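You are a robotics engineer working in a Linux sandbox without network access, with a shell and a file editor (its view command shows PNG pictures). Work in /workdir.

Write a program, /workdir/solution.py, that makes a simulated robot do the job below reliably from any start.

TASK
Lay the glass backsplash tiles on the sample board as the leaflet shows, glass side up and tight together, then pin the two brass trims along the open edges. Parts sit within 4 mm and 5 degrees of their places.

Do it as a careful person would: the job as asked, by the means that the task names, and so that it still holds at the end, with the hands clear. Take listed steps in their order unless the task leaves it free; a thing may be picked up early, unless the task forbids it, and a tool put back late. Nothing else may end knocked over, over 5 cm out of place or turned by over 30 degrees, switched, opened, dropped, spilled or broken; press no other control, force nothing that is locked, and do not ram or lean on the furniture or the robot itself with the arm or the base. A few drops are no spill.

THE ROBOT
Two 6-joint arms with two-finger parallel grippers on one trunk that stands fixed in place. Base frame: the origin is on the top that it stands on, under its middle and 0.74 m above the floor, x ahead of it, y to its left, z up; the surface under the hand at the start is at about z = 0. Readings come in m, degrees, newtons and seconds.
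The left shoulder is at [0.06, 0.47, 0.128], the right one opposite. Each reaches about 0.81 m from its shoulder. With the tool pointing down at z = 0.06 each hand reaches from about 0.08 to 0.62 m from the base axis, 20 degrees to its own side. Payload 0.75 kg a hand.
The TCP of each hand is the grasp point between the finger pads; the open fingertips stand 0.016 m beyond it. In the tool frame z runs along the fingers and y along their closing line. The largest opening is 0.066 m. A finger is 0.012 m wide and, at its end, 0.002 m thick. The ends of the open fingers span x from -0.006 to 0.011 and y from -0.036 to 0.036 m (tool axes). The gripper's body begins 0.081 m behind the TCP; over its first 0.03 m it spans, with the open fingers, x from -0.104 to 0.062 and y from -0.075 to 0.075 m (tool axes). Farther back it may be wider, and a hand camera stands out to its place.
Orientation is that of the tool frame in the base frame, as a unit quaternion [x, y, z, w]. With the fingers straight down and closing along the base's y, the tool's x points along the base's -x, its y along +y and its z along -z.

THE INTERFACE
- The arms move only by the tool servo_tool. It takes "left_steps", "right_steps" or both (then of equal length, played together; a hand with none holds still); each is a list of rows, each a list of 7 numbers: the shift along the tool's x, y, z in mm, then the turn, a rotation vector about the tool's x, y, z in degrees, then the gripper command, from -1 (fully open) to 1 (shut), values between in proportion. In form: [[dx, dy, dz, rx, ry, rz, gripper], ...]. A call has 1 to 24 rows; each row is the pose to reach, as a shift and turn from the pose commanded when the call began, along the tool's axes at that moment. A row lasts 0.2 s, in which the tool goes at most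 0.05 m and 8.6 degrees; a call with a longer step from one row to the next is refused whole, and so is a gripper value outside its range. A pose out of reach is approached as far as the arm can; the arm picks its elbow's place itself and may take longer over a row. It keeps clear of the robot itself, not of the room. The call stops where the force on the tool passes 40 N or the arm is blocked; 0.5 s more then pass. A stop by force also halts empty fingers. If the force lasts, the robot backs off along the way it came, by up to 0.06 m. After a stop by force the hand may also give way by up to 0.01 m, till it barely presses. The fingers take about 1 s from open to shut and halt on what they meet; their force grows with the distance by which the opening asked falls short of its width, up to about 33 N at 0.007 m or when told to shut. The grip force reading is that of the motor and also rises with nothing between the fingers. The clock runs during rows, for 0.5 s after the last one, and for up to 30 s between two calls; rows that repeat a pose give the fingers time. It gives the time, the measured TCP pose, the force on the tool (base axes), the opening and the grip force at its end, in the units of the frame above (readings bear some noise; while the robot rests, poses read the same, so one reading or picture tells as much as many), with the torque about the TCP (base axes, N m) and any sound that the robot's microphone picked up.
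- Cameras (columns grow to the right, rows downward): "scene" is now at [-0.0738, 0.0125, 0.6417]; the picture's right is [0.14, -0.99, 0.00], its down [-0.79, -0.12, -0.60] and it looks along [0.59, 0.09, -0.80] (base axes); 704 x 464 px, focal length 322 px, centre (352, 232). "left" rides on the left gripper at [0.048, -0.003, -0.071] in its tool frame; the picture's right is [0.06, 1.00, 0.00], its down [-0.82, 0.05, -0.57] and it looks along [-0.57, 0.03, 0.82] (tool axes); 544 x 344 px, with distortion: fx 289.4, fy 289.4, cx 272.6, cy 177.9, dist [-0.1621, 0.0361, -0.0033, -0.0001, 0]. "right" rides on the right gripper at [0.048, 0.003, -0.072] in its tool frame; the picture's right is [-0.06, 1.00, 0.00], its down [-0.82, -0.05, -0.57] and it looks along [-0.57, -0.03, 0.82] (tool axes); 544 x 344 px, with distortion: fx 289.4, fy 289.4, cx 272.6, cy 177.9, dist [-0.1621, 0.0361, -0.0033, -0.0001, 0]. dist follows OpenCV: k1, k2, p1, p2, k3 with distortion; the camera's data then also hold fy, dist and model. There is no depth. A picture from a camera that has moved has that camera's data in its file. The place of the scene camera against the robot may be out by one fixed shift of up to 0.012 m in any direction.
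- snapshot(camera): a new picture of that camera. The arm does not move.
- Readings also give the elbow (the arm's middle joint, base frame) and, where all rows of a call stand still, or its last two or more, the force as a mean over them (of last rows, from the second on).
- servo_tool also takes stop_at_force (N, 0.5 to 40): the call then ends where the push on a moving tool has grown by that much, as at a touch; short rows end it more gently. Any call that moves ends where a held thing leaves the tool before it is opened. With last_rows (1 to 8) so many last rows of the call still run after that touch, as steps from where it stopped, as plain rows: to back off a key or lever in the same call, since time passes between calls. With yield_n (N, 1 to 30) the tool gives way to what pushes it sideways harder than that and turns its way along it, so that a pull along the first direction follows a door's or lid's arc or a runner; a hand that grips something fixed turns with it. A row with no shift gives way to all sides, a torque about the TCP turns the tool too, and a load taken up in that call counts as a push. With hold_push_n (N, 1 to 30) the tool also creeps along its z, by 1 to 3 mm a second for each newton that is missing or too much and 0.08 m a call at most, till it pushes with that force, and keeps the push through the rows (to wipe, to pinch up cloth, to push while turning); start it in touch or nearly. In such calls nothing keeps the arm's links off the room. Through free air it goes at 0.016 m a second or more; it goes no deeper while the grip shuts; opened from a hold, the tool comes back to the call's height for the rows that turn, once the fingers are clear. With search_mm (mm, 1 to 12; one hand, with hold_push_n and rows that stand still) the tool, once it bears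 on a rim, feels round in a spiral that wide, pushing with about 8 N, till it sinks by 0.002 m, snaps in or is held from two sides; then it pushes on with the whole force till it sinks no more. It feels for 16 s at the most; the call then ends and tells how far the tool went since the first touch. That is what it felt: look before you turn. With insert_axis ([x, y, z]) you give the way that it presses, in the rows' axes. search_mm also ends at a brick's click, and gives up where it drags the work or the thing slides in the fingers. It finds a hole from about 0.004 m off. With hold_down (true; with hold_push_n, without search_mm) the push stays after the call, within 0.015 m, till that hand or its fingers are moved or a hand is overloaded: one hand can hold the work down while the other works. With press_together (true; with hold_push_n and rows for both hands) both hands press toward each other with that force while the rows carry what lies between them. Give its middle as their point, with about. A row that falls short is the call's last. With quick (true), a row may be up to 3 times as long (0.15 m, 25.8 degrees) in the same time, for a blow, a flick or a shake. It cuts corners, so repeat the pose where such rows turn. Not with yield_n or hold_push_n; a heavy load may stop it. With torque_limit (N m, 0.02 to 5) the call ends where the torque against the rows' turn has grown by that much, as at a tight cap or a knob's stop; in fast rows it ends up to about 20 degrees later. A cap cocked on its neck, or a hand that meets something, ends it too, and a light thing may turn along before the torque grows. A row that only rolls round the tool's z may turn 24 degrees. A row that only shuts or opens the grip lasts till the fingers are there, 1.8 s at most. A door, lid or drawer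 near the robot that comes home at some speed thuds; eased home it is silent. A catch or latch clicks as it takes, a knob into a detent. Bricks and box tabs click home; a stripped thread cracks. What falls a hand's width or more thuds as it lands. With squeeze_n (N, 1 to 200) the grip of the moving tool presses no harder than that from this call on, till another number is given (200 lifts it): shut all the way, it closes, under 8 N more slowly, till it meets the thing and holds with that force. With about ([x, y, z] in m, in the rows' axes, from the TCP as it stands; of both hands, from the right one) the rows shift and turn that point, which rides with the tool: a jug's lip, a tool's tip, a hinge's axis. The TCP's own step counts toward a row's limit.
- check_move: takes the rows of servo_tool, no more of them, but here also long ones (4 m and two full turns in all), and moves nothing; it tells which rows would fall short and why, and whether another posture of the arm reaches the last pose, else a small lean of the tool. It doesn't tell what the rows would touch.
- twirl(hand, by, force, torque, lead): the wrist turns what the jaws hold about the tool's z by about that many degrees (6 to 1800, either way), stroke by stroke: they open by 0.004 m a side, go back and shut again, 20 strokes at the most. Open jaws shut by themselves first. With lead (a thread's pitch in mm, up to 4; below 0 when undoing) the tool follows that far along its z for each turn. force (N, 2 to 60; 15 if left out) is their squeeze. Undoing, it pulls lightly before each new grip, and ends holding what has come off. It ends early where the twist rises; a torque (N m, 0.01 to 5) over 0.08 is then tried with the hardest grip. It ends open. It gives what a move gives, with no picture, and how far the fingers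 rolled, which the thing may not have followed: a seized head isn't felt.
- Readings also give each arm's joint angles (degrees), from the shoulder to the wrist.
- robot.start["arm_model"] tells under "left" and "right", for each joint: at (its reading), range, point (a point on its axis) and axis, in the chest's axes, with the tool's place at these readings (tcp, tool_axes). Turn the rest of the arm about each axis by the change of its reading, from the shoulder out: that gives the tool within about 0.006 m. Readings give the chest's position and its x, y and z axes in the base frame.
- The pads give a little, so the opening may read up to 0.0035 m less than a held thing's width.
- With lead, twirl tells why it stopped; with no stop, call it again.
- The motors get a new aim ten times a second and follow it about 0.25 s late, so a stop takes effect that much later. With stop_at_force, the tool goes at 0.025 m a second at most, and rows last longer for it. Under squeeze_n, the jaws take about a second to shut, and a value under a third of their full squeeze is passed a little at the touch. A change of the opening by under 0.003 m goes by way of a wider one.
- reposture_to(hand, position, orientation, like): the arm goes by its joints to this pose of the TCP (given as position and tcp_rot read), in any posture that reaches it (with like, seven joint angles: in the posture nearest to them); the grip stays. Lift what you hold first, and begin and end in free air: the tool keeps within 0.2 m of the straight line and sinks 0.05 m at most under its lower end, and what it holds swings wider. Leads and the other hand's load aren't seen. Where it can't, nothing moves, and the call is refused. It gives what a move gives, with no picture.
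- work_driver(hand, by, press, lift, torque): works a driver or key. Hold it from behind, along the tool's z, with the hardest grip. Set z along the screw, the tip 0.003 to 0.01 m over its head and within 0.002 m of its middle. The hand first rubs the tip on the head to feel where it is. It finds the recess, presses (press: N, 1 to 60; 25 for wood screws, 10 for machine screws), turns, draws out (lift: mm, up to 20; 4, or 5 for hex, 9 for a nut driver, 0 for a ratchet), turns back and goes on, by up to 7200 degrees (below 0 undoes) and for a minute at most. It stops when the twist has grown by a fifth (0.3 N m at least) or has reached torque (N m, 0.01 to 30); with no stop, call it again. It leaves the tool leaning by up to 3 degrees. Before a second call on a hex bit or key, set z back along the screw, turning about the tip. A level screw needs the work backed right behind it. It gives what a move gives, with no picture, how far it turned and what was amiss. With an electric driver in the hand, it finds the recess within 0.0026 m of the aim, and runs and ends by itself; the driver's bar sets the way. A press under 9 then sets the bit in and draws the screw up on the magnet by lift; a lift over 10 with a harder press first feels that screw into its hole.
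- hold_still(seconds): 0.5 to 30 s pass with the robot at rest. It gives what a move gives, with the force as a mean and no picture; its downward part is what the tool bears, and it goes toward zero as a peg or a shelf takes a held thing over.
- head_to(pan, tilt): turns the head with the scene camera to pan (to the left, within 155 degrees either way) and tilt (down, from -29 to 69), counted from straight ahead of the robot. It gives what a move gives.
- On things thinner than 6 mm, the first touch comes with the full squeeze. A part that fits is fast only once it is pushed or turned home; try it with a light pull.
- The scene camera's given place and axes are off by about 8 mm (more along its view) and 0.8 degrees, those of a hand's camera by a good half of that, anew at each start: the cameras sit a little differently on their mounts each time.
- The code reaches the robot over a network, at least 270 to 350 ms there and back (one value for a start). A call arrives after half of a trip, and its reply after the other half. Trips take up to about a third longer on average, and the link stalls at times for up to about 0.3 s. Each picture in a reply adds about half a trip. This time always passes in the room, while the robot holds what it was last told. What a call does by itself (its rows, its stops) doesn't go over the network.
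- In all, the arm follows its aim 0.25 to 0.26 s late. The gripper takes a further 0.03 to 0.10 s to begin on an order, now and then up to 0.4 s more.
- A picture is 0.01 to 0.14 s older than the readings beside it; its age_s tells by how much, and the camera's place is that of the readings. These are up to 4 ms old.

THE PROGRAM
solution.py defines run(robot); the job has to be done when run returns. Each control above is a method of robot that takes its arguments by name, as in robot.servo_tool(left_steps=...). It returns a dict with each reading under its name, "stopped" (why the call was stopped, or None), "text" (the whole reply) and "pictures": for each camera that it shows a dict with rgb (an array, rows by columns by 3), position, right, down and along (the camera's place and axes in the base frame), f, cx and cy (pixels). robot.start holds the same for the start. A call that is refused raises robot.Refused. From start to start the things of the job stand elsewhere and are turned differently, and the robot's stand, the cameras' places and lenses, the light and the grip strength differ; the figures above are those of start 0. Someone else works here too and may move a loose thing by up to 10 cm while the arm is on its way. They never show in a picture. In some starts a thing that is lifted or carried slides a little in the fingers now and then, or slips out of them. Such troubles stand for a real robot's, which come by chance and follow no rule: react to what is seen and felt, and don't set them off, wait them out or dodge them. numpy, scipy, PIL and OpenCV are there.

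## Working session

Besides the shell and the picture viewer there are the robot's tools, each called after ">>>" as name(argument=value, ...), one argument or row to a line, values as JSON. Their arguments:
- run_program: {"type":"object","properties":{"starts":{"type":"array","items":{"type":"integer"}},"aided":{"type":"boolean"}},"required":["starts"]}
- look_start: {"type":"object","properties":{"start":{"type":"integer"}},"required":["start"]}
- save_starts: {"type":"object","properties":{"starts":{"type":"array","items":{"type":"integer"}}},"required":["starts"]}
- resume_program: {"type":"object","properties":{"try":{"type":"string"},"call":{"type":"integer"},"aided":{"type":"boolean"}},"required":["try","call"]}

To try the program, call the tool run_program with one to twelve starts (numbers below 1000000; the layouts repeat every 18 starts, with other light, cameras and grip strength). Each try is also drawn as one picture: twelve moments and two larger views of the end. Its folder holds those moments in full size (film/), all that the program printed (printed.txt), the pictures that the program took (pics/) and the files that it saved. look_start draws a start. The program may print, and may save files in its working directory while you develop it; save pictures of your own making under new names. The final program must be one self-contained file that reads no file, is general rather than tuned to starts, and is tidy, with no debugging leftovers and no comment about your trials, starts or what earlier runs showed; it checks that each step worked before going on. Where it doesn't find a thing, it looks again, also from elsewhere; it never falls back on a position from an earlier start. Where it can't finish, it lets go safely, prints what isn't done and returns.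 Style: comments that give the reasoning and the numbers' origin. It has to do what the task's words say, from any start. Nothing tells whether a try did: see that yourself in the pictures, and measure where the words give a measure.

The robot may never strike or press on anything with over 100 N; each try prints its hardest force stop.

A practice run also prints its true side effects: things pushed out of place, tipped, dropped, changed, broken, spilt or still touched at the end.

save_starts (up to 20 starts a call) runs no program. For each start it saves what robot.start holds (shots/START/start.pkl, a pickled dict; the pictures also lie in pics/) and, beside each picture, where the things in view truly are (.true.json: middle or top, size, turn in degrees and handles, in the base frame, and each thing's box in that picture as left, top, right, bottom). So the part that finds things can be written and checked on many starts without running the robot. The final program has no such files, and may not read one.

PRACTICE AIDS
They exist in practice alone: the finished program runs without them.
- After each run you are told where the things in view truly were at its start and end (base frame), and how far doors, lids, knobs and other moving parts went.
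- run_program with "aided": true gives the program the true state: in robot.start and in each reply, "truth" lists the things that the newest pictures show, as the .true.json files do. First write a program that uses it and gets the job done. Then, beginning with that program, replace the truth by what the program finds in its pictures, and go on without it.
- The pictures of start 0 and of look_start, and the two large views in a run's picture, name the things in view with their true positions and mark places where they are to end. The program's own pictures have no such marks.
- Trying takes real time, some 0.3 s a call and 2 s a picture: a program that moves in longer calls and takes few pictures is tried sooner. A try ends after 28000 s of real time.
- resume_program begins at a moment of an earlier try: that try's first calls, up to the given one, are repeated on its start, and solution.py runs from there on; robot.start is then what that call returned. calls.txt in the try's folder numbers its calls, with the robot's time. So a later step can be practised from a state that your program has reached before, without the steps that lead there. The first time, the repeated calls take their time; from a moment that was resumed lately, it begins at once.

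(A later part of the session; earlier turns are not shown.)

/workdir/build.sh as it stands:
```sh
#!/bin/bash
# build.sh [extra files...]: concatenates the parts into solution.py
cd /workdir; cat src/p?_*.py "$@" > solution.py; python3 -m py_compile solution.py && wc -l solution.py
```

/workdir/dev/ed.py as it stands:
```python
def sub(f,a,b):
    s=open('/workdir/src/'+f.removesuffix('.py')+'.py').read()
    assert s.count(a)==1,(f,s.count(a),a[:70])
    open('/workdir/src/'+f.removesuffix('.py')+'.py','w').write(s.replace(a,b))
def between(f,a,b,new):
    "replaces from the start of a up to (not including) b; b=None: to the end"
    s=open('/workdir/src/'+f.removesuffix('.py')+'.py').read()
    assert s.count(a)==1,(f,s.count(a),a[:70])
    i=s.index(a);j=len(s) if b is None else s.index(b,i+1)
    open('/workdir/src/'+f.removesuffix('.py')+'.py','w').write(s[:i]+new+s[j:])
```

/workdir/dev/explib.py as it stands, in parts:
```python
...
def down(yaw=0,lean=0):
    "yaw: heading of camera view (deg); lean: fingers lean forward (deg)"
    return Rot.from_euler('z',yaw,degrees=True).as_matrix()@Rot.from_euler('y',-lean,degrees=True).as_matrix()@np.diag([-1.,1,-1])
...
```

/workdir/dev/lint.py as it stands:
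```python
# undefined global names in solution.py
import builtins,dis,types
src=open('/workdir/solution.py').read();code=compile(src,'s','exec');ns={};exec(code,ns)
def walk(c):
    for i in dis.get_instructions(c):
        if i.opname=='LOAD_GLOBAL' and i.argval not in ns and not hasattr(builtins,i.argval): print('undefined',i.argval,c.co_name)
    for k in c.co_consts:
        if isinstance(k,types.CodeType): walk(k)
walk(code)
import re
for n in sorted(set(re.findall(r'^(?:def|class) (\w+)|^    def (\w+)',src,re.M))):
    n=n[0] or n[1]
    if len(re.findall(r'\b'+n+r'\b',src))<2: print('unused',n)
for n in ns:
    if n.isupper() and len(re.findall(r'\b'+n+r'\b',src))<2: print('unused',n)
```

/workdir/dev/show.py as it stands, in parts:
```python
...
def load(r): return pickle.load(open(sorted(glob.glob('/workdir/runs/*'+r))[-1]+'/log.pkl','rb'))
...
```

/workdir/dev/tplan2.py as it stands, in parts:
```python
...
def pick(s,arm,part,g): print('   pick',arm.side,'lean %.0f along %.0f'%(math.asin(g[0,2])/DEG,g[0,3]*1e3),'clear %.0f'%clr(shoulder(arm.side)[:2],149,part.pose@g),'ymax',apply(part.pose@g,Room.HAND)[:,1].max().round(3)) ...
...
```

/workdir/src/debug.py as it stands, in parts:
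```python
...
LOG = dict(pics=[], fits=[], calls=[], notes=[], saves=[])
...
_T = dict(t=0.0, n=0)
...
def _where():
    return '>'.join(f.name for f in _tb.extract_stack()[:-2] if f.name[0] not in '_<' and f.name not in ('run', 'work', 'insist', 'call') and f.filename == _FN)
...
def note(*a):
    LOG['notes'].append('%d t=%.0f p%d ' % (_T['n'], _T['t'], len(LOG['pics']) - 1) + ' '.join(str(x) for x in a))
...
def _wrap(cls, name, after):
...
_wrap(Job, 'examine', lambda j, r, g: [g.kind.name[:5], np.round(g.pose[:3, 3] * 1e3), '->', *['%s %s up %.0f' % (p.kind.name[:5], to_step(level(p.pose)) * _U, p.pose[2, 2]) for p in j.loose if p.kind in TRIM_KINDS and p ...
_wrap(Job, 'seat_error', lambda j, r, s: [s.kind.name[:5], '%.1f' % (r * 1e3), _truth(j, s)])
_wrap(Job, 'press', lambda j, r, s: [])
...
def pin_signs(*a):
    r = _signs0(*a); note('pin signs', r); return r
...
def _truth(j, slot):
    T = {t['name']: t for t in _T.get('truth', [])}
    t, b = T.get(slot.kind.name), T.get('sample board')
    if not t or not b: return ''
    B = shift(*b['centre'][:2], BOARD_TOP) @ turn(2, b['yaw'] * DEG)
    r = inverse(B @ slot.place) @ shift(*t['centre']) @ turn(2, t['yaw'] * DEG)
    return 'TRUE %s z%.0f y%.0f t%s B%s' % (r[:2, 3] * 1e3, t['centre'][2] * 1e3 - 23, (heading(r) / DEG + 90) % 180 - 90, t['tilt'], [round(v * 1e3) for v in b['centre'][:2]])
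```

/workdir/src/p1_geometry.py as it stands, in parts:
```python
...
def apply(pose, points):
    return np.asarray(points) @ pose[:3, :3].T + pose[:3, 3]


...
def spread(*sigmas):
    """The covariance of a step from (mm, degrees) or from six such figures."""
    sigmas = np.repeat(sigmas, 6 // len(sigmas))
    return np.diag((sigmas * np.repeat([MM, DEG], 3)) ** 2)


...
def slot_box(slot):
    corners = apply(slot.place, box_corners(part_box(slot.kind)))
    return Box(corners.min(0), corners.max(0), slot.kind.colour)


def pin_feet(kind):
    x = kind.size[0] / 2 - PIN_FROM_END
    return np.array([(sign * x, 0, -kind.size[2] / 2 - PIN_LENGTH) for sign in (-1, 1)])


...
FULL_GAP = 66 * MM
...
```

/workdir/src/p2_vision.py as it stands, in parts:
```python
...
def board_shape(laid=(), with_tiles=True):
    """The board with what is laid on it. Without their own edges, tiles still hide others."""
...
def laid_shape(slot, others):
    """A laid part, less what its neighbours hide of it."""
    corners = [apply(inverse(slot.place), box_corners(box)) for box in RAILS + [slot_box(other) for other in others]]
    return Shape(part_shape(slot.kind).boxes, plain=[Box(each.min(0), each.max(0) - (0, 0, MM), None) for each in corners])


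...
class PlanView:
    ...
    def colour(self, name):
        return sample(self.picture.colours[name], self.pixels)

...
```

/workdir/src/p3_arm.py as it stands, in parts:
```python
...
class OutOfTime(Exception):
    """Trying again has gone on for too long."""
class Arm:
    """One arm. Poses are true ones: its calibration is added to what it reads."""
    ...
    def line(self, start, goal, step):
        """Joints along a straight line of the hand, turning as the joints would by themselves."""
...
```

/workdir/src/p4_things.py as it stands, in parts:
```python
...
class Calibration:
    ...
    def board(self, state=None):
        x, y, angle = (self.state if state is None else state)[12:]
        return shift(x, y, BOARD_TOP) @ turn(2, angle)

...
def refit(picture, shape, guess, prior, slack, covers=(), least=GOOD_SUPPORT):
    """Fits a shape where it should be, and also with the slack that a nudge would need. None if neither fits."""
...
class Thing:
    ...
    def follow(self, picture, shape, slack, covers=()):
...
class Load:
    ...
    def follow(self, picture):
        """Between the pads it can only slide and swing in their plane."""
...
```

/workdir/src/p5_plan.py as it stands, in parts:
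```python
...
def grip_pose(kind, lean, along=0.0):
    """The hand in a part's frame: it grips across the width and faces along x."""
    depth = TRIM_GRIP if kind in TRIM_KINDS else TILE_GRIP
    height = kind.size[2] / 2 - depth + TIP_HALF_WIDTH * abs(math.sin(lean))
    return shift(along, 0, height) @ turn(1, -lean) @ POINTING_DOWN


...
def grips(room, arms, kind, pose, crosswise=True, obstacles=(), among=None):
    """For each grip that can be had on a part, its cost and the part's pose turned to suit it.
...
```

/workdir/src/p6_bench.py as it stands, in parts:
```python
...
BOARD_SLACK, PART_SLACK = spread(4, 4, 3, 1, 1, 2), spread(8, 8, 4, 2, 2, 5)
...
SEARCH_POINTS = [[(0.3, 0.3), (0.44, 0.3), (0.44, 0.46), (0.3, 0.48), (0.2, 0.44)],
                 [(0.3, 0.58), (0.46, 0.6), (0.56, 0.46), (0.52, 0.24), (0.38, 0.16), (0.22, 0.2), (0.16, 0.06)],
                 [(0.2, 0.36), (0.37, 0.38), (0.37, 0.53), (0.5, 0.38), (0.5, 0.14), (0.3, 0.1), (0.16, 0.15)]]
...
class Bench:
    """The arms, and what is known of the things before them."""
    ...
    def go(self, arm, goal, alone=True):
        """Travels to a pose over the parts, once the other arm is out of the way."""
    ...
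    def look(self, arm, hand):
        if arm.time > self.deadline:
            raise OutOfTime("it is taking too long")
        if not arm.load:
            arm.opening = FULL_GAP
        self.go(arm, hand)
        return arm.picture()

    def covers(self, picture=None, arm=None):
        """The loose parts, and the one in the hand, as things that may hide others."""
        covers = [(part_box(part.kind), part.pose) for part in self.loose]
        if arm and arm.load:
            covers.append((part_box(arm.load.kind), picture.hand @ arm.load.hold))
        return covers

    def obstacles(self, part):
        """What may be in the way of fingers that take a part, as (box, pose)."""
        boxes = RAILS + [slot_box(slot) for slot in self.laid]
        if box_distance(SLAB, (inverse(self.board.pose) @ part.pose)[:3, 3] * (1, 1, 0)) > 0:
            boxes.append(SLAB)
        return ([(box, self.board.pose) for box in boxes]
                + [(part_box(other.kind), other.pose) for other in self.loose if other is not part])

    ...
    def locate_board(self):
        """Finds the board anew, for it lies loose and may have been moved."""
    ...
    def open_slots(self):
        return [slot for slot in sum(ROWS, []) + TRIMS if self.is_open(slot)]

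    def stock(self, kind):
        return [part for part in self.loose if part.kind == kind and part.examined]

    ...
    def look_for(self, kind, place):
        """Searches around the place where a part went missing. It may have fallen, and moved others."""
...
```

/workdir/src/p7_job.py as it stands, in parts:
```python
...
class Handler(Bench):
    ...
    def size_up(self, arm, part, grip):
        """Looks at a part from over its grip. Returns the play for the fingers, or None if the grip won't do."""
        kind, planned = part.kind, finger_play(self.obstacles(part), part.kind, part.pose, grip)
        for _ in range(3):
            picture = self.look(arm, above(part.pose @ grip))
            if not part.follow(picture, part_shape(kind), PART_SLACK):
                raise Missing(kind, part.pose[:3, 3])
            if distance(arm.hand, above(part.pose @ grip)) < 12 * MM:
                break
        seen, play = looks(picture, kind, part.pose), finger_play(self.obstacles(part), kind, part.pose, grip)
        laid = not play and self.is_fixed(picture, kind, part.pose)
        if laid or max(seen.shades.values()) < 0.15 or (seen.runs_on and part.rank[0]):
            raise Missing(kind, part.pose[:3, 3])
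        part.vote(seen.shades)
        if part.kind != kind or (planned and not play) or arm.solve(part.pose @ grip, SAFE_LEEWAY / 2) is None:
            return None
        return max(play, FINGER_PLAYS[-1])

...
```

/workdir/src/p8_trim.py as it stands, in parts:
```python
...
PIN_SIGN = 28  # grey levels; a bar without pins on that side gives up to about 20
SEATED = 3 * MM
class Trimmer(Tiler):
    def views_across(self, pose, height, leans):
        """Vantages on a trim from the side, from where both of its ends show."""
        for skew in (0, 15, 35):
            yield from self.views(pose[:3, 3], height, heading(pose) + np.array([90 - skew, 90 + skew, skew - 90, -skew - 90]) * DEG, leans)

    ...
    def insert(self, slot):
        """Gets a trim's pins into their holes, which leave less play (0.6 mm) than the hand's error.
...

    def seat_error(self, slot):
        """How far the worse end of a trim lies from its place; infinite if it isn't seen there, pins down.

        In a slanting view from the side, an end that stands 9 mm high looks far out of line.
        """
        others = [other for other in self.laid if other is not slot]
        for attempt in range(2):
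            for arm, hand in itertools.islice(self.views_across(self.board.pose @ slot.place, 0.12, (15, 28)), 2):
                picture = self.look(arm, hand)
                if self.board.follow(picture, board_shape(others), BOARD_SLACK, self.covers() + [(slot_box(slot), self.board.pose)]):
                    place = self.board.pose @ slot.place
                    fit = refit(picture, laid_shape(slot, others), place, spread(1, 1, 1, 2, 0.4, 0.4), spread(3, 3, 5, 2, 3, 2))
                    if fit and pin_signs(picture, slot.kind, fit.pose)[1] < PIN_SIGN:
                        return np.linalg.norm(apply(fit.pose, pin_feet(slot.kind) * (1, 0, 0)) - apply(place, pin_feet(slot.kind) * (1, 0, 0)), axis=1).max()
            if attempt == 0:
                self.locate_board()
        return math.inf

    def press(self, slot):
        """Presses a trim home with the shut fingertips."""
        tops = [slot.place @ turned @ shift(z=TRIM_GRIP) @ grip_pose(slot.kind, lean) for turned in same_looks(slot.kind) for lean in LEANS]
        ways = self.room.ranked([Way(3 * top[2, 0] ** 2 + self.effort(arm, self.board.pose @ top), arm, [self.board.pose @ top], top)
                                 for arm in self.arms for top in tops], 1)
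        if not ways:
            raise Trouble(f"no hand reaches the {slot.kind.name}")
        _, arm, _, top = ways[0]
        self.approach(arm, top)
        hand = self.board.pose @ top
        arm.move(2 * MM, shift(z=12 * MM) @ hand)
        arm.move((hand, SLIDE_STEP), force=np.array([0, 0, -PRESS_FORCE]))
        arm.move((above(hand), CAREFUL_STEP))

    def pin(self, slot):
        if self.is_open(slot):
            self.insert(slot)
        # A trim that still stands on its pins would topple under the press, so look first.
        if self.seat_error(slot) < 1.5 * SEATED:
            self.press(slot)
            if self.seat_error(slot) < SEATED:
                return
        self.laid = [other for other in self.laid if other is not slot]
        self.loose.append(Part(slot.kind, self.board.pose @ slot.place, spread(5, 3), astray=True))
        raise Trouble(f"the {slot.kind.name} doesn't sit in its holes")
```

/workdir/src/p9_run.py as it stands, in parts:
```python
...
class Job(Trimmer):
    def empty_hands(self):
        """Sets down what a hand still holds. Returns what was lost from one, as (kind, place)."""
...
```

View /workdir/v/a.png

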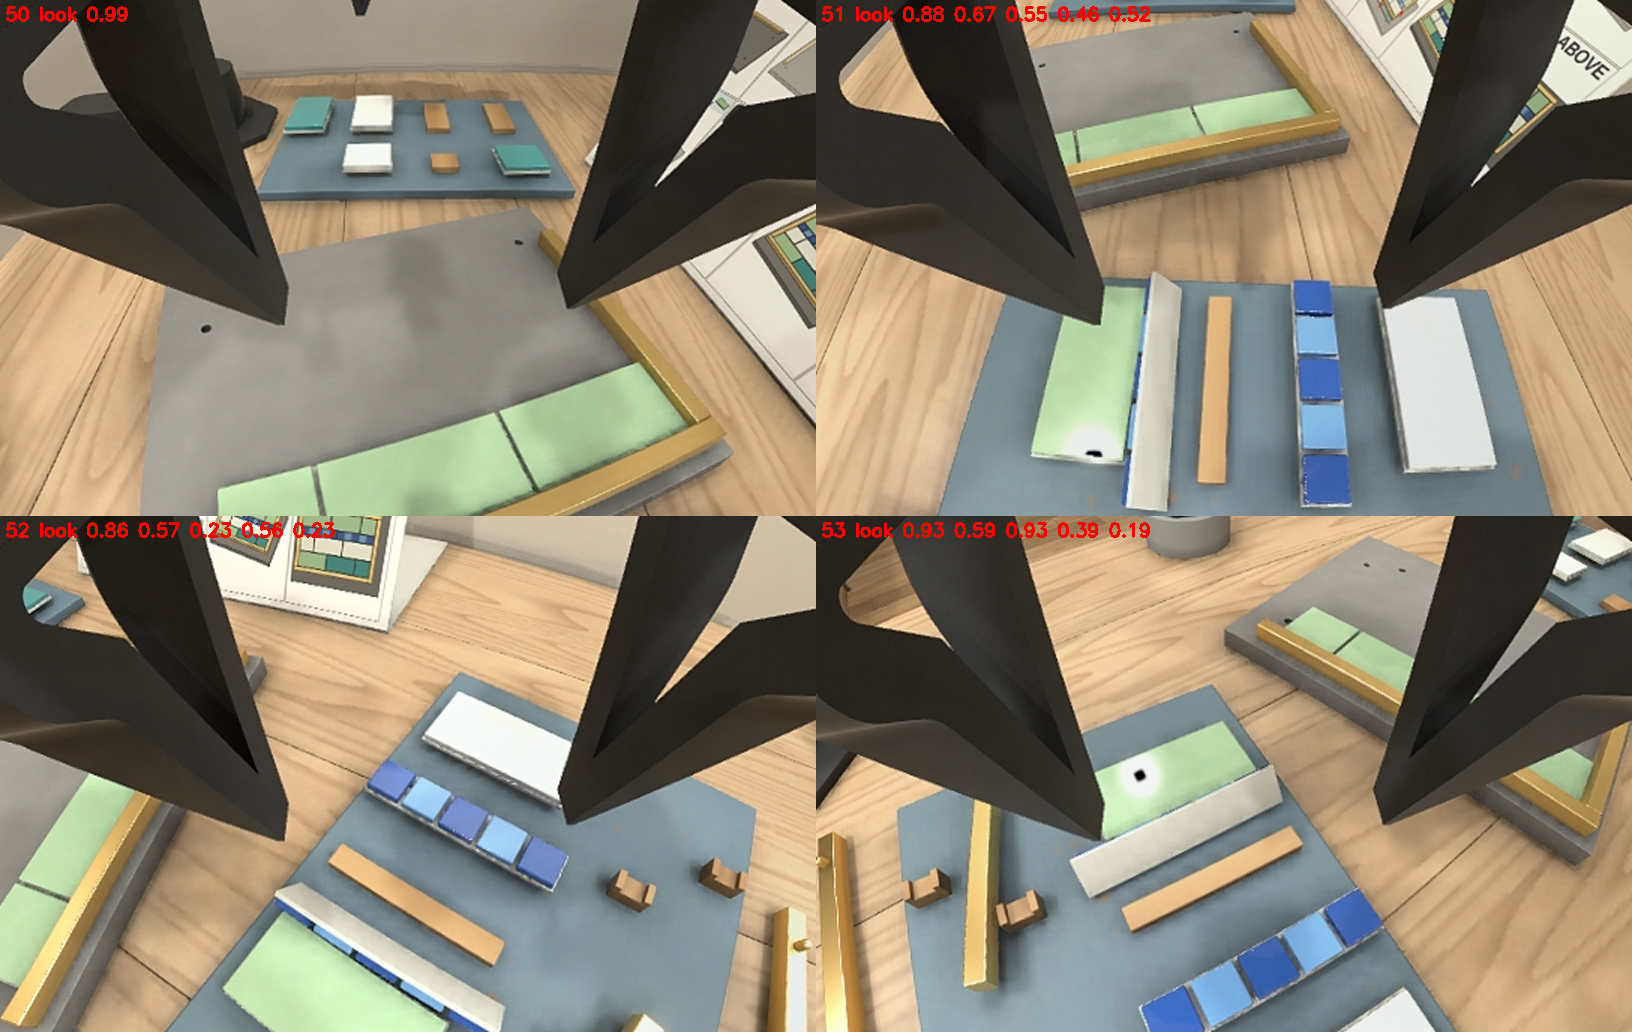

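```bash
cd /workdir && export OMP_NUM_THREADS=1 && python3 - <<'E'
import sys; sys.path.insert(0,'dev')
from ed import *
sub('p7_job',"""        if laid or max(seen.shades.values()) < 0.15 or (seen.runs_on and part.rank[0]):""",
"""        # A part that has gone astray may well lie next to one of its colour.
        if laid or max(seen.shades.values()) < 0.15 or (seen.runs_on and part.rank[0] and not part.astray):""")
between('p8_trim',"    def seat_error(self, slot):","    def press(self, slot):",'''    def seat_errors(self, slot):
        """How far the worse end of a trim lies from its place, by each view that shows it there with its pins down.

        In a slanting view from the side, an end that stands 9 mm high looks far out of line.
        """
        others, ends = [other for other in self.laid if other is not slot], pin_feet(slot.kind) * (1, 0, 0)
        for attempt in range(2):
            for arm, hand in itertools.islice(self.views_across(self.board.pose @ slot.place, 0.12, (15, 28)), 2):
                picture = self.look(arm, hand)
                if self.board.follow(picture, board_shape(others), BOARD_SLACK, self.covers() + [(slot_box(slot), self.board.pose)]):
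                    place = self.board.pose @ slot.place
                    fit = refit(picture, laid_shape(slot, others), place, spread(1, 1, 1, 2, 0.4, 0.4), spread(3, 3, 5, 2, 3, 2))
                    if fit and pin_signs(picture, slot.kind, fit.pose)[1] < PIN_SIGN:
                        yield np.linalg.norm(apply(fit.pose, ends) - apply(place, ends), axis=1).max()
            if attempt == 0:
                self.locate_board()

    def is_seated(self, slot, within):
        """Glare can shift the edges of brass, so a trim that looks just out of place gets a second look."""
        for error in itertools.islice(self.seat_errors(slot), 2):
            if not within <= error < 1.5 * within:
                return error < within
        return False

''')
sub('p8_trim',"if self.seat_error(slot) < 1.5 * SEATED:","if self.is_seated(slot, 1.5 * SEATED):")
sub('p8_trim',"if self.seat_error(slot) < SEATED:","if self.is_seated(slot, SEATED):")
sub('debug',"""_wrap(Job, 'seat_error', lambda j, r, s: [s.kind.name[:5], '%.1f' % (r * 1e3), _truth(j, s)])""",
"""_se0 = Job.seat_errors
def _se(j, s):
    for e in _se0(j, s):
        note('seat_error', s.kind.name[:5], '%.1f' % (e * 1e3), _truth(j, s)); yield e
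Job.seat_errors = _se""")
E
cat > dev/x_drop.py <<'E'
# stress test: drops parts on the way, to see how they land and whether the job recovers
MAX_CALLS, MAX_CPU = 1400, 900
_D = dict(rng=None, done=set(), p=0.85, force=False, n=0)
_play1 = Arm.play
def _dplay(self, rows, **o):
    j = _T['job']; w = _where() + '>' + _tb.extract_stack()[-2].name
    if _D['rng'] is None: _D['rng'] = np.random.default_rng(int(abs(self.robot.start['left_position'][0]) * 1e5 + abs(self.robot.start['right_position'][1]) * 1e4))
    rng = _D['rng']
    if self.load and self.holding and '>go' in w and 'put_aside' not in w and 'turn_over' not in w and len(rows) > 7 and (_D['force'] or len(j.laid) not in _D['done']):
        _D['done'].add(len(j.laid))
        if _D['force'] or rng.random() < _D['p']:
            k = int(rng.integers(1, len(rows) - 3)); wide = min(self.load.width + 0.016, FULL_GAP)
            _play1(self, rows[:k] + [(p, wide) for p, _ in rows[k:k + 3]] + [(rows[k + 2][0], wide)] * 2, **o)
            self.command, self.command_known = self.reading, False
            _D['n'] += 1; note('DROP', self.load.kind.name, 'row %d of %d' % (k, len(rows)), np.round(self.hand[:3, 3] * 1e3))
            LOG.setdefault('drops', []).append(dict(kind=self.load.kind.name, pic=len(LOG['pics']), hand=self.hand, laid=len(j.laid)))
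            return 'stopped: the held thing left the tool (test)'
    return _play1(self, rows, **o)
_dplay.__name__ = '_play'; Arm.play = _dplay
_search0 = Bench.search
def _search(self, enough, rounds=SEARCH_POINTS): return _search0(self, enough, rounds[:1])
Bench.search = _search
_print1 = print
def print(*a, **k):
    if '(test)' not in str(a[0]): _print1(*a, **k)
    if 'was found' in str(a[0]):
        _D['nf'] = _D.get('nf', 0) + 1
        if _D['nf'] >= 2: raise OutOfTime('test: not found')
_work0 = Job.work
def _work(self):
    try: return _work0(self)
    except (Trouble, OutOfTime) as t: _print1('FAILED after %d drops, %d laid: %s' % (_D['n'], len(self.laid), t))
    _D['force'] = True; _D['nf'] = -99
    for slot in [s for s in self.open_slots()][1:]:
        parts = [p for p in self.stock(slot.kind) if not p.astray]
        if not parts: continue
        try:
            self.empty_hands(); part = parts[0]
            G = grips(self.room, self.arms, part.kind, part.pose, obstacles=self.obstacles(part))
            if not G: continue
            g = min(G, key=lambda g: G[g][0]); arm, part.pose = self.arm(g.side), G[g][1]
            if not self.pick(arm, part, grip_pose(part.kind, g.lean, g.along)): continue
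            goal = arm.hand.copy(); goal[:2, 3] += 0.85 * (apply(self.board.pose, slot.place[:3, 3]) - goal[:3, 3])[:2]
            try: self.go(arm, goal)
            except Trouble: pass
            for m in self.empty_hands(): self.look_for(*m)
        except Trouble as t: note('phase 2 trouble', t)
Job.work = _work
E
./build.sh src/debug.py dev/x_drop.py && python3 dev/lint.py
```

```text
2405 solution.py
unused __getattr__
```

>>> run_program(
  starts=[0,1,2,4,5,6,7,10,12,15],
  aided=true,
)

```text
start 0: the program ran to its end; ended at 679 s after 258 calls; force stops 0; side effects: none; picture: runs/025_start0/film.png
truly, at the start (base frame, m): sample board middle [0.367, 0.111, 0.017], turned -79.0 degrees; green tile middle [0.601, 0.578, 0.026], turned -88.0 degrees; green tile middle [0.521, 0.576, 0.026], turned -88.0 degrees; green half tile middle [0.524, 0.456, 0.026], turned -88.0 degrees; blue mosaic strip middle [0.367, -0.155, 0.026], turned -88.0 degrees; blue mosaic strip middle [0.422, -0.154, 0.026], turned -88.0 degrees; white half tile middle [0.444, 0.453, 0.026], turned -88.0 degrees; white tile middle [0.487, -0.149, 0.026], turned -88.0 degrees; white tile middle [0.441, 0.573, 0.026], turned -88.0 degrees; green tile middle [0.302, -0.154, 0.026], turned -88.0 degrees; teal tile middle [0.361, 0.571, 0.026], turned -88.0 degrees; teal half tile middle [0.604, 0.458, 0.026], turned -88.0 degrees; short brass trim middle [0.339, -0.294, 0.026], turned -23.0 degrees; long brass trim middle [0.345, -0.397, 0.012], turned 174.0 degrees; trim board middle [0.388, -0.207, 0.015], turned -88.0 degrees; tile board middle [0.492, 0.53, 0.011], turned -88.0 degrees
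truly, at the end (base frame, m): sample board middle [0.366, 0.111, 0.017], turned -79.0 degrees; green tile middle [0.5, 0.217, 0.004], turned 98.0 degrees; green tile middle [0.426, 0.209, 0.024], turned 101.0 degrees; green half tile middle [0.364, 0.126, 0.024], turned -138.0 degrees; blue mosaic strip middle [0.285, -0.003, 0.032], turned -78.0 degrees; blue mosaic strip middle [0.286, -0.008, 0.024], turned -78.0 degrees; white half tile middle [0.343, 0.163, 0.029], turned -141.0 degrees; white tile middle [0.317, 0.001, 0.035], turned -109.0 degrees; white tile middle [0.387, 0.102, 0.032], turned 129.0 degrees; green tile middle [0.302, -0.154, 0.026], turned -88.0 degrees; teal tile middle [0.37, 0.118, 0.041], turned 135.0 degrees; teal half tile middle [0.311, 0.19, 0.029], turned -138.0 degrees; short brass trim middle [0.339, -0.294, 0.026], turned -23.0 degrees; long brass trim middle [0.345, -0.397, 0.012], turned 174.0 degrees; tile board middle [0.492, 0.53, 0.011], turned -88.0 degrees; trim board middle [0.388, -0.207, 0.015], turned -88.0 degrees
t=294 Trouble: the left fingers came down on something
t=319 Trouble: the left fingers came down on something
t=346 Trouble: the left fingers came down on something
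t=366 Trouble: the left fingers came down on something
t=386 Trouble: the left fingers came down on something
t=386 FAILED after 2 drops, 1 laid: the left fingers came down on something
calls 258 pics 74 sim s 679.1 cpu 125

start 1: the program ran to its end; ended at 866 s after 400 calls; force stops 3, the hardest at 46 N; side effects: none; picture: runs/025_start1/film.png
truly, at the start (base frame, m): sample board middle [0.313, 0.116, 0.017], turned -94.0 degrees; green tile middle [0.453, 0.571, 0.026], turned -77.0 degrees; green tile middle [0.375, 0.553, 0.026], turned -77.0 degrees; green half tile middle [0.403, 0.436, 0.026], turned -77.0 degrees; white half tile middle [0.325, 0.418, 0.026], turned -77.0 degrees; white tile middle [0.297, 0.535, 0.026], turned -77.0 degrees; teal half tile middle [0.48, 0.455, 0.026], turned -77.0 degrees; short brass trim middle [0.283, -0.242, 0.028], turned -2.0 degrees; long brass trim middle [0.226, -0.336, 0.012], turned -179.0 degrees; round vase middle [0.6, -0.51, 0.095], turned 110.0 degrees; tile board middle [0.356, 0.502, 0.011], turned -77.0 degrees; trim board middle [0.285, -0.192, 0.015], turned -92.0 degrees; leaflet middle [0.584, 0.095, 0.133], turned -84.0 degrees
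truly, at the end (base frame, m): sample board middle [0.313, 0.116, 0.017], turned -94.0 degrees; green tile middle [0.26, 0.059, 0.044], turned 114.0 degrees; green tile middle [0.396, 0.196, 0.024], turned 86.0 degrees; blue mosaic strip middle [0.246, 0.001, 0.024], turned -155.0 degrees; blue mosaic strip middle [0.251, -0.003, 0.032], turned -157.0 degrees; white tile middle [0.238, -0.007, 0.04], turned 170.0 degrees; green tile middle [0.389, 0.096, 0.024], turned -94.0 degrees; teal tile middle [0.296, 0.114, 0.024], turned -63.0 degrees; short brass trim middle [0.283, -0.242, 0.028], turned -2.0 degrees; long brass trim middle [0.226, -0.336, 0.012], turned -179.0 degrees; tile board middle [0.356, 0.502, 0.011], turned -77.0 degrees; trim board middle [0.285, -0.192, 0.015], turned -92.0 degrees; round vase middle [0.6, -0.51, 0.095], turned 110.0 degrees
t=496 Trouble: no green half tile was found
t=564 Trouble: no green half tile was found
t=564 FAILED after 2 drops, 2 laid: test: not found
t=841 Trouble: the left arm stopped in row 10 (left hand): the force on the tool passed its limit at 45 N (the readings are from after the stop); the commanded pose is now the 
calls 400 pics 101 sim s 865.7 cpu 184

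start 2: the program ran to its end; ended at 721 s after 247 calls; force stops 0; side effects: none; picture: runs/025_start2/film.png
truly, at the start (base frame, m): sample board middle [0.386, 0.012, 0.017], turned -91.0 degrees; green tile middle [0.516, 0.454, 0.026], turned -79.0 degrees; green tile middle [0.438, 0.438, 0.026], turned -79.0 degrees; green half tile middle [0.462, 0.32, 0.026], turned -79.0 degrees; blue mosaic strip middle [0.333, -0.257, 0.026], turned -95.0 degrees; blue mosaic strip middle [0.388, -0.262, 0.026], turned -95.0 degrees; white half tile middle [0.383, 0.304, 0.026], turned -79.0 degrees; white tile middle [0.453, -0.265, 0.026], turned -95.0 degrees; white tile middle [0.359, 0.422, 0.026], turned -79.0 degrees; green tile middle [0.268, -0.248, 0.026], turned -95.0 degrees; teal tile middle [0.281, 0.406, 0.026], turned -79.0 degrees; teal half tile middle [0.54, 0.336, 0.026], turned -79.0 degrees; long brass trim middle [0.339, -0.41, 0.028], turned -5.0 degrees; tile board middle [0.417, 0.388, 0.011], turned -79.0 degrees; trim board middle [0.348, -0.311, 0.015], turned -95.0 degrees; leaflet middle [0.652, 0.001, 0.133], turned -94.0 degrees
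truly, at the end (base frame, m): sample board middle [0.386, 0.012, 0.017], turned -91.0 degrees; green tile middle [0.465, 0.096, 0.024], turned -91.0 degrees; green tile middle [0.464, -0.004, 0.024], turned 89.0 degrees; green half tile middle [0.391, 0.226, 0.004], turned 78.0 degrees; white half tile middle [0.383, 0.304, 0.026], turned -79.0 degrees; white tile middle [0.453, -0.265, 0.026], turned -95.0 degrees; teal half tile middle [0.54, 0.336, 0.026], turned -79.0 degrees; long brass trim middle [0.339, -0.41, 0.028], turned -5.0 degrees; tile board middle [0.417, 0.388, 0.011], turned -79.0 degrees; trim board middle [0.348, -0.311, 0.015], turned -95.0 degrees; round vase middle [0.65, -0.61, 0.095], turned 110.0 degrees; pink glass column middle [0.335, 0.415, -0.229], turned -90.0 degrees; scroll arm middle [0.275, 0.288, -0.231], turned -90.0 degrees; scroll arm middle [0.375, 0.288, -0.231], turned -90.0 degrees; scroll arm middle [0.175, 0.288, -0.231], turned -90.0 degrees
t=498 Trouble: no green half tile was found
t=574 Trouble: no green half tile was found
t=574 FAILED after 2 drops, 2 laid: test: not found
calls 247 pics 84 sim s 720.5 cpu 195

start 4: the program ran to its end; ended at 2043 s after 1113 calls; force stops 1, the hardest at 60 N; side effects: none; picture: runs/025_start4/film.png
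truly, at the start (base frame, m): sample board middle [0.302, 0.061, 0.017], turned -98.0 degrees; green tile middle [0.464, 0.527, 0.026], turned -81.0 degrees; green tile middle [0.385, 0.514, 0.026], turned -81.0 degrees; green half tile middle [0.404, 0.396, 0.026], turned -81.0 degrees; blue mosaic strip middle [0.275, -0.199, 0.026], turned -91.0 degrees; white half tile middle [0.325, 0.384, 0.026], turned -81.0 degrees; white tile middle [0.34, -0.198, 0.026], turned -91.0 degrees; white tile middle [0.306, 0.502, 0.026], turned -81.0 degrees; green tile middle [0.155, -0.194, 0.026], turned -91.0 degrees; teal tile middle [0.227, 0.49, 0.026], turned -81.0 degrees; teal half tile middle [0.483, 0.408, 0.026], turned -81.0 degrees; short brass trim middle [0.238, -0.435, 0.012], turned -19.0 degrees; long brass trim middle [0.237, -0.351, 0.028], turned -1.0 degrees; trim board middle [0.239, -0.251, 0.015], turned -91.0 degrees; leaflet middle [0.574, 0.092, 0.133], turned -90.0 degrees; tile board middle [0.363, 0.465, 0.011], turned -81.0 degrees
truly, at the end (base frame, m): sample board middle [0.302, 0.061, 0.017], turned -98.0 degrees; green tile middle [0.376, 0.035, 0.024], turned 82.0 degrees; green tile middle [0.391, 0.134, 0.024], turned -98.0 degrees; green half tile middle [0.366, -0.038, 0.024], turned -98.0 degrees; blue mosaic strip middle [0.352, 0.127, 0.024], turned -98.0 degrees; blue mosaic strip middle [0.334, 0.004, 0.024], turned -98.0 degrees; white half tile middle [0.321, 0.169, 0.024], turned 172.0 degrees; white tile middle [0.296, -0.003, 0.024], turned -98.0 degrees; white tile middle [0.31, 0.096, 0.024], turned 82.0 degrees; green tile middle [0.269, 0.152, 0.024], turned 82.0 degrees; teal tile middle [0.254, 0.053, 0.024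], turned 82.0 degrees; teal half tile middle [0.243, -0.02, 0.024], turned 82.0 degrees; short brass trim middle [0.293, -0.061, 0.023], turned -9.0 degrees; long brass trim middle [0.226, 0.088, 0.023], turned -99.0 degrees; tile board middle [0.363, 0.465, 0.011], turned -81.0 degrees; trim board middle [0.239, -0.251, 0.015], turned -91.0 degrees
t=1119 Trouble: the left arm fell short of its goal
t=1119 Trouble: no hand can bring the teal tile to its place
t=1565 Trouble: no short brass trim was found
t=1589 Trouble: the left arm stopped in row 13 (left hand): the force on the tool passed its limit at 60 N (the readings are from after the stop); the commanded pose is now the 
t=1838 Trouble: the fingers shut to 0 mm on the long brass trim
calls 1113 pics 238 sim s 2043.2 cpu 297

start 5: the program ran to its end; ended at 1001 s after 369 calls; force stops 0; side effects: none; picture: runs/025_start5/film.png
truly, at the start (base frame, m): sample board middle [0.35, 0.096, 0.017], turned -86.0 degrees; green tile middle [0.502, 0.522, 0.026], turned -100.0 degrees; green tile middle [0.423, 0.536, 0.026], turned -100.0 degrees; green half tile middle [0.403, 0.418, 0.026], turned -100.0 degrees; blue mosaic strip middle [0.299, -0.212, 0.026], turned -95.0 degrees; blue mosaic strip middle [0.354, -0.217, 0.026], turned -95.0 degrees; white half tile middle [0.324, 0.431, 0.026], turned -100.0 degrees; white tile middle [0.419, -0.219, 0.026], turned -95.0 degrees; white tile middle [0.344, 0.55, 0.026], turned -100.0 degrees; green tile middle [0.234, -0.204, 0.026], turned -95.0 degrees; teal tile middle [0.265, 0.563, 0.026], turned -100.0 degrees; teal half tile middle [0.481, 0.404, 0.026], turned -100.0 degrees; short brass trim middle [0.31, -0.316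, 0.028], turned -5.0 degrees; long brass trim middle [0.156, -0.139, 0.012], turned 76.0 degrees; trim board middle [0.315, -0.266, 0.015], turned -95.0 degrees; tile board middle [0.386, 0.497, 0.011], turned -100.0 degrees
truly, at the end (base frame, m): sample board middle [0.351, 0.096, 0.017], turned -86.0 degrees; green tile middle [0.429, 0.086, 0.024], turned 94.0 degrees; green tile middle [0.422, 0.186, 0.024], turned 94.0 degrees; green half tile middle [0.434, 0.011, 0.024], turned -176.0 degrees; blue mosaic strip middle [0.386, 0.171, 0.024], turned -86.0 degrees; blue mosaic strip middle [0.333, -0.149, 0.026], turned -90.0 degrees; white half tile middle [0.287, 0.13, 0.024], turned -147.0 degrees; white tile middle [0.267, -0.007, 0.024], turned -86.0 degrees; white tile middle [0.344, 0.55, 0.026], turned -100.0 degrees; green tile middle [0.268, -0.002, 0.032], turned -87.0 degrees; teal tile middle [0.32, 0.069, 0.028], turned 128.0 degrees; teal half tile middle [0.318, 0.088, 0.038], turned -144.0 degrees; short brass trim middle [0.31, -0.316, 0.028], turned -5.0 degrees; long brass trim middle [0.156, -0.139, 0.012], turned 76.0 degrees; tile board middle [0.386, 0.497, 0.011], turned -100.0 degrees; trim board middle [0.315, -0.266, 0.015], turned -95.0 degrees
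t=752 Trouble: no blue mosaic strip was found
t=820 Trouble: no blue mosaic strip was found
t=820 FAILED after 3 drops, 4 laid: test: not found
calls 369 pics 112 sim s 1001.3 cpu 207

start 6: the program ran to its end; ended at 1689 s after 696 calls; force stops 0; side effects: none; picture: runs/025_start6/film.png
truly, at the start (base frame, m): sample board middle [0.379, 0.07, 0.017], turned -6.0 degrees; green tile middle [0.495, 0.464, 0.026], turned -100.0 degrees; green tile middle [0.416, 0.479, 0.026], turned -100.0 degrees; green half tile middle [0.395, 0.361, 0.026], turned -100.0 degrees; blue mosaic strip middle [0.326, -0.239, 0.026], turned -89.0 degrees; blue mosaic strip middle [0.381, -0.238, 0.026], turned -89.0 degrees; white half tile middle [0.316, 0.375, 0.026], turned -100.0 degrees; white tile middle [0.445, -0.234, 0.026], turned -89.0 degrees; white tile middle [0.338, 0.493, 0.026], turned -100.0 degrees; green tile middle [0.26, -0.237, 0.026], turned -89.0 degrees; teal tile middle [0.259, 0.507, 0.026], turned -100.0 degrees; teal half tile middle [0.474, 0.346, 0.026], turned -100.0 degrees; short brass trim middle [0.347, -0.34, 0.028], turned 1.0 degrees; long brass trim middle [0.385, -0.459, 0.019], turned 145.0 degrees; trim board middle [0.346, -0.29, 0.015], turned -89.0 degrees; tile board middle [0.379, 0.44, 0.011], turned -100.0 degrees
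truly, at the end (base frame, m): sample board middle [0.379, 0.07, 0.017], turned -6.0 degrees; green tile middle [0.401, 0.146, 0.024], turned 174.0 degrees; green half tile middle [0.475, 0.138, 0.024], turned -96.0 degrees; blue mosaic strip middle [0.434, 0.105, 0.024], turned -6.0 degrees; white tile middle [0.443, 0.067, 0.024], turned 174.0 degrees; teal tile middle [0.388, 0.022, 0.024], turned -6.0 degrees; teal half tile middle [0.463, 0.015, 0.024], turned 174.0 degrees; short brass trim middle [0.501, 0.067, 0.023], turned -96.0 degrees; tile board middle [0.379, 0.44, 0.011], turned -100.0 degrees; trim board middle [0.346, -0.29, 0.015], turned -89.0 degrees; round vase middle [0.65, -0.56, 0.095], turned 110.0 degrees; scroll arm middle [0.275, 0.338, -0.231], turned -90.0 degrees; scroll arm middle [0.375, 0.338, -0.231], turned -90.0 degrees; scroll arm middle [0.175, 0.338, -0.231], turned -90.0 degrees
calls 696 pics 183 sim s 1688.5 cpu 233

start 7: the program ran to its end; ended at 1511 s after 686 calls; force stops 0; side effects: none; picture: runs/025_start7/film.png
truly, at the start (base frame, m): sample board middle [0.305, 0.076, 0.017], turned 9.0 degrees; green tile middle [0.547, 0.458, 0.026], turned -93.0 degrees; green half tile middle [0.46, 0.344, 0.026], turned -93.0 degrees; blue mosaic strip middle [0.316, -0.188, 0.026], turned -88.0 degrees; blue mosaic strip middle [0.371, -0.186, 0.026], turned -88.0 degrees; white half tile middle [0.38, 0.348, 0.026], turned -93.0 degrees; white tile middle [0.435, -0.181, 0.026], turned -88.0 degrees; white tile middle [0.388, 0.468, 0.026], turned -93.0 degrees; green tile middle [0.251, -0.188, 0.026], turned -88.0 degrees; teal tile middle [0.308, 0.473, 0.026], turned -93.0 degrees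; teal half tile middle [0.54, 0.339, 0.026], turned -93.0 degrees; short brass trim middle [0.352, -0.311, 0.026], turned -178.0 degrees; long brass trim middle [0.28, -0.405, 0.019], turned -29.0 degrees; trim board middle [0.338, -0.24, 0.015], turned -88.0 degrees; leaflet middle [0.653, 0.038, 0.133], turned -97.0 degrees; tile board middle [0.435, 0.42, 0.011], turned -93.0 degrees
truly, at the end (base frame, m): sample board middle [0.305, 0.076, 0.017], turned 9.0 degrees; green tile middle [0.307, 0.155, 0.024], turned -171.0 degrees; blue mosaic strip middle [0.349, 0.125, 0.024], turned 9.0 degrees; white tile middle [0.367, 0.09, 0.024], turned -171.0 degrees; white tile middle [0.269, 0.074, 0.024], turned -171.0 degrees; teal half tile middle [0.497, 0.133, 0.004], turned -74.0 degrees; short brass trim middle [0.352, -0.311, 0.026], turned -178.0 degrees; long brass trim middle [0.28, -0.405, 0.019], turned -29.0 degrees; tile board middle [0.435, 0.42, 0.011], turned -93.0 degrees; trim board middle [0.338, -0.24, 0.015], turned -88.0 degrees; round vase middle [0.65, -0.56, 0.095], turned 110.0 degrees; scroll arm middle [0.275, 0.338, -0.231], turned -90.0 degrees; scroll arm middle [0.175, 0.338, -0.231], turned -90.0 degrees
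t=200 Trouble: the left fingers came down on something
t=222 Trouble: the left fingers came down on something
t=459 Trouble: the left fingers came down on something
t=1447 Trouble: no teal half tile was found
t=1501 Trouble: no teal half tile was found
t=1501 FAILED after 10 drops, 10 laid: test: not found
calls 686 pics 179 sim s 1510.3 cpu 268

start 10: the program ran to its end; ended at 1848 s after 753 calls; force stops 1, the hardest at 43 N; side effects: none; picture: runs/025_start10/film.png
truly, at the start (base frame, m): sample board middle [0.409, 0.051, 0.017], turned -86.0 degrees; green tile middle [0.453, 0.49, 0.026], turned -88.0 degrees; green half tile middle [0.459, 0.37, 0.026], turned -88.0 degrees; blue mosaic strip middle [0.35, -0.203, 0.026], turned -90.0 degrees; blue mosaic strip middle [0.405, -0.203, 0.026], turned -90.0 degrees; white half tile middle [0.379, 0.367, 0.026], turned -88.0 degrees; white tile middle [0.47, -0.2, 0.026], turned -90.0 degrees; green tile middle [0.285, -0.2, 0.026], turned -90.0 degrees; teal half tile middle [0.538, 0.374, 0.026], turned -88.0 degrees; short brass trim middle [0.302, -0.393, 0.012], turned -5.0 degrees; long brass trim middle [0.195, -0.13, 0.012], turned 74.0 degrees; trim board middle [0.37, -0.255, 0.015], turned -90.0 degrees; leaflet middle [0.672, 0.045, 0.133], turned -89.0 degrees; tile board middle [0.425, 0.444, 0.011], turned -88.0 degrees
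truly, at the end (base frame, m): sample board middle [0.409, 0.051, 0.017], turned -86.0 degrees; green tile middle [0.488, 0.043, 0.024], turned -86.0 degrees; green tile middle [0.48, 0.142, 0.024], turned 94.0 degrees; green half tile middle [0.493, -0.032, 0.024], turned -86.0 degrees; blue mosaic strip middle [0.444, 0.127, 0.024], turned -86.0 degrees; blue mosaic strip middle [0.453, 0.002, 0.024], turned -86.0 degrees; white half tile middle [0.404, 0.161, 0.024], turned -176.0 degrees; white tile middle [0.417, -0.013, 0.024], turned -86.0 degrees; white tile middle [0.41, 0.087, 0.024], turned 94.0 degrees; green tile middle [0.356, 0.132, 0.024], turned -86.0 degrees; teal tile middle [0.364, 0.033, 0.024], turned -86.0 degrees; teal half tile middle [0.37, -0.041, 0.024], turned -176.0 degrees; short brass trim middle [0.349, -0.032, 0.036], turned 65.0 degrees; tile board middle [0.425, 0.444, 0.011], turned -88.0 degrees; trim board middle [0.371, -0.245, 0.015], turned -92.0 degrees; round vase middle [0.65, -0.56, 0.095], turned 110.0 degrees
t=834 Trouble: the white half tile is no longer at [0.4 0.3 0. ]
t=911 Trouble: the white half tile is no longer at [0.4 0.2 0. ]
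t=1096 Trouble: the white tile is no longer at [ 0.3 -0.2  0. ]
t=1573 Trouble: the right arm stopped in row 8 (right hand): the held thing left the tool; the commanded pose is now the measured one
t=1616 Trouble: the right fingers came down on something
t=1626 Trouble: the right arm stopped in row 3 (right hand): the force on the tool passed its limit at 43 N (the readings are from after the stop); the commanded pose is now the
t=1721 Trouble: the short brass trim is no longer at [ 0.3 -0.   0. ]
t=1838 Trouble: the short brass trim is no longer at [ 0.3 -0.1  0.1]
t=1838 FAILED after 10 drops, 11 laid: the short brass trim is no longer at [ 0.3 -0.1  0.1]
calls 753 pics 215 sim s 1848.1 cpu 293

start 12: the program ran to its end; ended at 639 s after 326 calls; force stops 0; side effects: none; picture: runs/025_start12/film.png
truly, at the start (base frame, m): sample board middle [0.302, 0.107, 0.017], turned -4.0 degrees; green tile middle [0.459, 0.454, 0.026], turned -85.0 degrees; green tile middle [0.379, 0.447, 0.026], turned -85.0 degrees; green half tile middle [0.389, 0.328, 0.026], turned -85.0 degrees; blue mosaic strip middle [0.318, -0.209, 0.026], turned -93.0 degrees; blue mosaic strip middle [0.373, -0.212, 0.026], turned -93.0 degrees; white half tile middle [0.309, 0.321, 0.026], turned -85.0 degrees; white tile middle [0.438, -0.212, 0.026], turned -93.0 degrees; white tile middle [0.299, 0.44, 0.026], turned -85.0 degrees; teal half tile middle [0.469, 0.334, 0.026], turned -85.0 degrees; short brass trim middle [0.332, -0.312, 0.028], turned -3.0 degrees; long brass trim middle [0.375, -0.435, 0.019], turned -144.0 degrees; tile board middle [0.353, 0.4, 0.011], turned -85.0 degrees; trim board middle [0.335, -0.262, 0.015], turned -93.0 degrees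; leaflet middle [0.668, 0.071, 0.133], turned -91.0 degrees
truly, at the end (base frame, m): sample board middle [0.302, 0.107, 0.017], turned -4.0 degrees; green half tile middle [0.261, 0.064, 0.024], turned -154.0 degrees; blue mosaic strip middle [0.318, -0.209, 0.026], turned -93.0 degrees; blue mosaic strip middle [0.239, 0.005, 0.024], turned 176.0 degrees; white tile middle [0.239, -0.015, 0.037], turned -166.0 degrees; white tile middle [0.283, 0.032, 0.032], turned -67.0 degrees; green tile middle [0.208, 0.019, 0.039], turned 133.0 degrees; teal tile middle [0.223, 0.097, 0.036], turned -65.0 degrees; teal half tile middle [0.278, 0.031, 0.047], turned -67.0 degrees; short brass trim middle [0.332, -0.312, 0.028], turned -3.0 degrees; long brass trim middle [0.375, -0.435, 0.019], turned -144.0 degrees; tile board middle [0.353, 0.4, 0.011], turned -85.0 degrees; trim board middle [0.335, -0.262, 0.015], turned -93.0 degrees; round vase middle [0.65, -0.56, 0.095], turned 110.0 degrees; scroll arm middle [0.275, 0.338, -0.231], turned -90.0 degrees; scroll arm middle [0.375, 0.338, -0.231], turned -90.0 degrees
t=256 Trouble: the left fingers came down on something
t=269 Trouble: the left fingers came down on something
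t=289 Trouble: the left fingers came down on something
t=308 Trouble: the left fingers came down on something
t=329 Trouble: the left fingers came down on something
t=329 FAILED after 1 drops, 1 laid: the left fingers came down on something
calls 326 pics 71 sim s 638.6 cpu 103

start 15: the program ran to its end; ended at 1861 s after 721 calls; force stops 0; side effects: none; picture: runs/025_start15/film.png
truly, at the start (base frame, m): sample board middle [0.371, 0.106, 0.017], turned 90.0 degrees; green tile middle [0.573, 0.51, 0.026], turned -90.0 degrees; green tile middle [0.493, 0.51, 0.026], turned -90.0 degrees; green half tile middle [0.493, 0.39, 0.026], turned -90.0 degrees; blue mosaic strip middle [0.373, -0.188, 0.026], turned -94.0 degrees; blue mosaic strip middle [0.428, -0.192, 0.026], turned -94.0 degrees; white half tile middle [0.413, 0.391, 0.026], turned -90.0 degrees; white tile middle [0.493, -0.194, 0.026], turned -94.0 degrees; white tile middle [0.413, 0.511, 0.026], turned -90.0 degrees; green tile middle [0.309, -0.18, 0.026], turned -94.0 degrees; teal tile middle [0.333, 0.511, 0.026], turned -90.0 degrees; teal half tile middle [0.573, 0.39, 0.026], turned -90.0 degrees; short brass trim middle [0.386, -0.291, 0.028], turned -4.0 degrees; long brass trim middle [0.408, -0.414, 0.014], turned -160.0 degrees; trim board middle [0.389, -0.242, 0.015], turned -94.0 degrees; leaflet middle [0.67, 0.11, 0.133], turned -90.0 degrees
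truly, at the end (base frame, m): sample board middle [0.372, 0.111, 0.017], turned 89.0 degrees; green tile middle [0.294, 0.027, 0.024], turned 89.0 degrees; green tile middle [0.295, 0.127, 0.024], turned 89.0 degrees; blue mosaic strip middle [0.332, 0.164, 0.024], turned -91.0 degrees; white half tile middle [0.368, 0.001, 0.024], turned 179.0 degrees; white tile middle [0.369, 0.076, 0.024], turned -91.0 degrees; white tile middle [0.37, 0.175, 0.024], turned 89.0 degrees; green tile middle [0.418, 0.026, 0.024], turned 89.0 degrees; teal tile middle [0.419, 0.125, 0.024], turned 89.0 degrees; teal half tile middle [0.419, 0.2, 0.024], turned 89.0 degrees; short brass trim middle [0.365, 0.233, 0.023], turned -1.0 degrees; long brass trim middle [0.452, 0.095, 0.023], turned -91.0 degrees; tile board middle [0.463, 0.466, 0.011], turned -90.0 degrees; trim board middle [0.389, -0.242, 0.015], turned -94.0 degrees; round vase middle [0.65, -0.51, 0.095], turned 110.0 degrees; scroll arm middle [0.175, 0.388, -0.231], turned -90.0 degrees
t=306 Trouble: the left fingers came down on something
t=1132 Trouble: the right fingers came down on something
t=1482 Trouble: the right fingers came down on something
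calls 721 pics 197 sim s 1860.5 cpu 291
```

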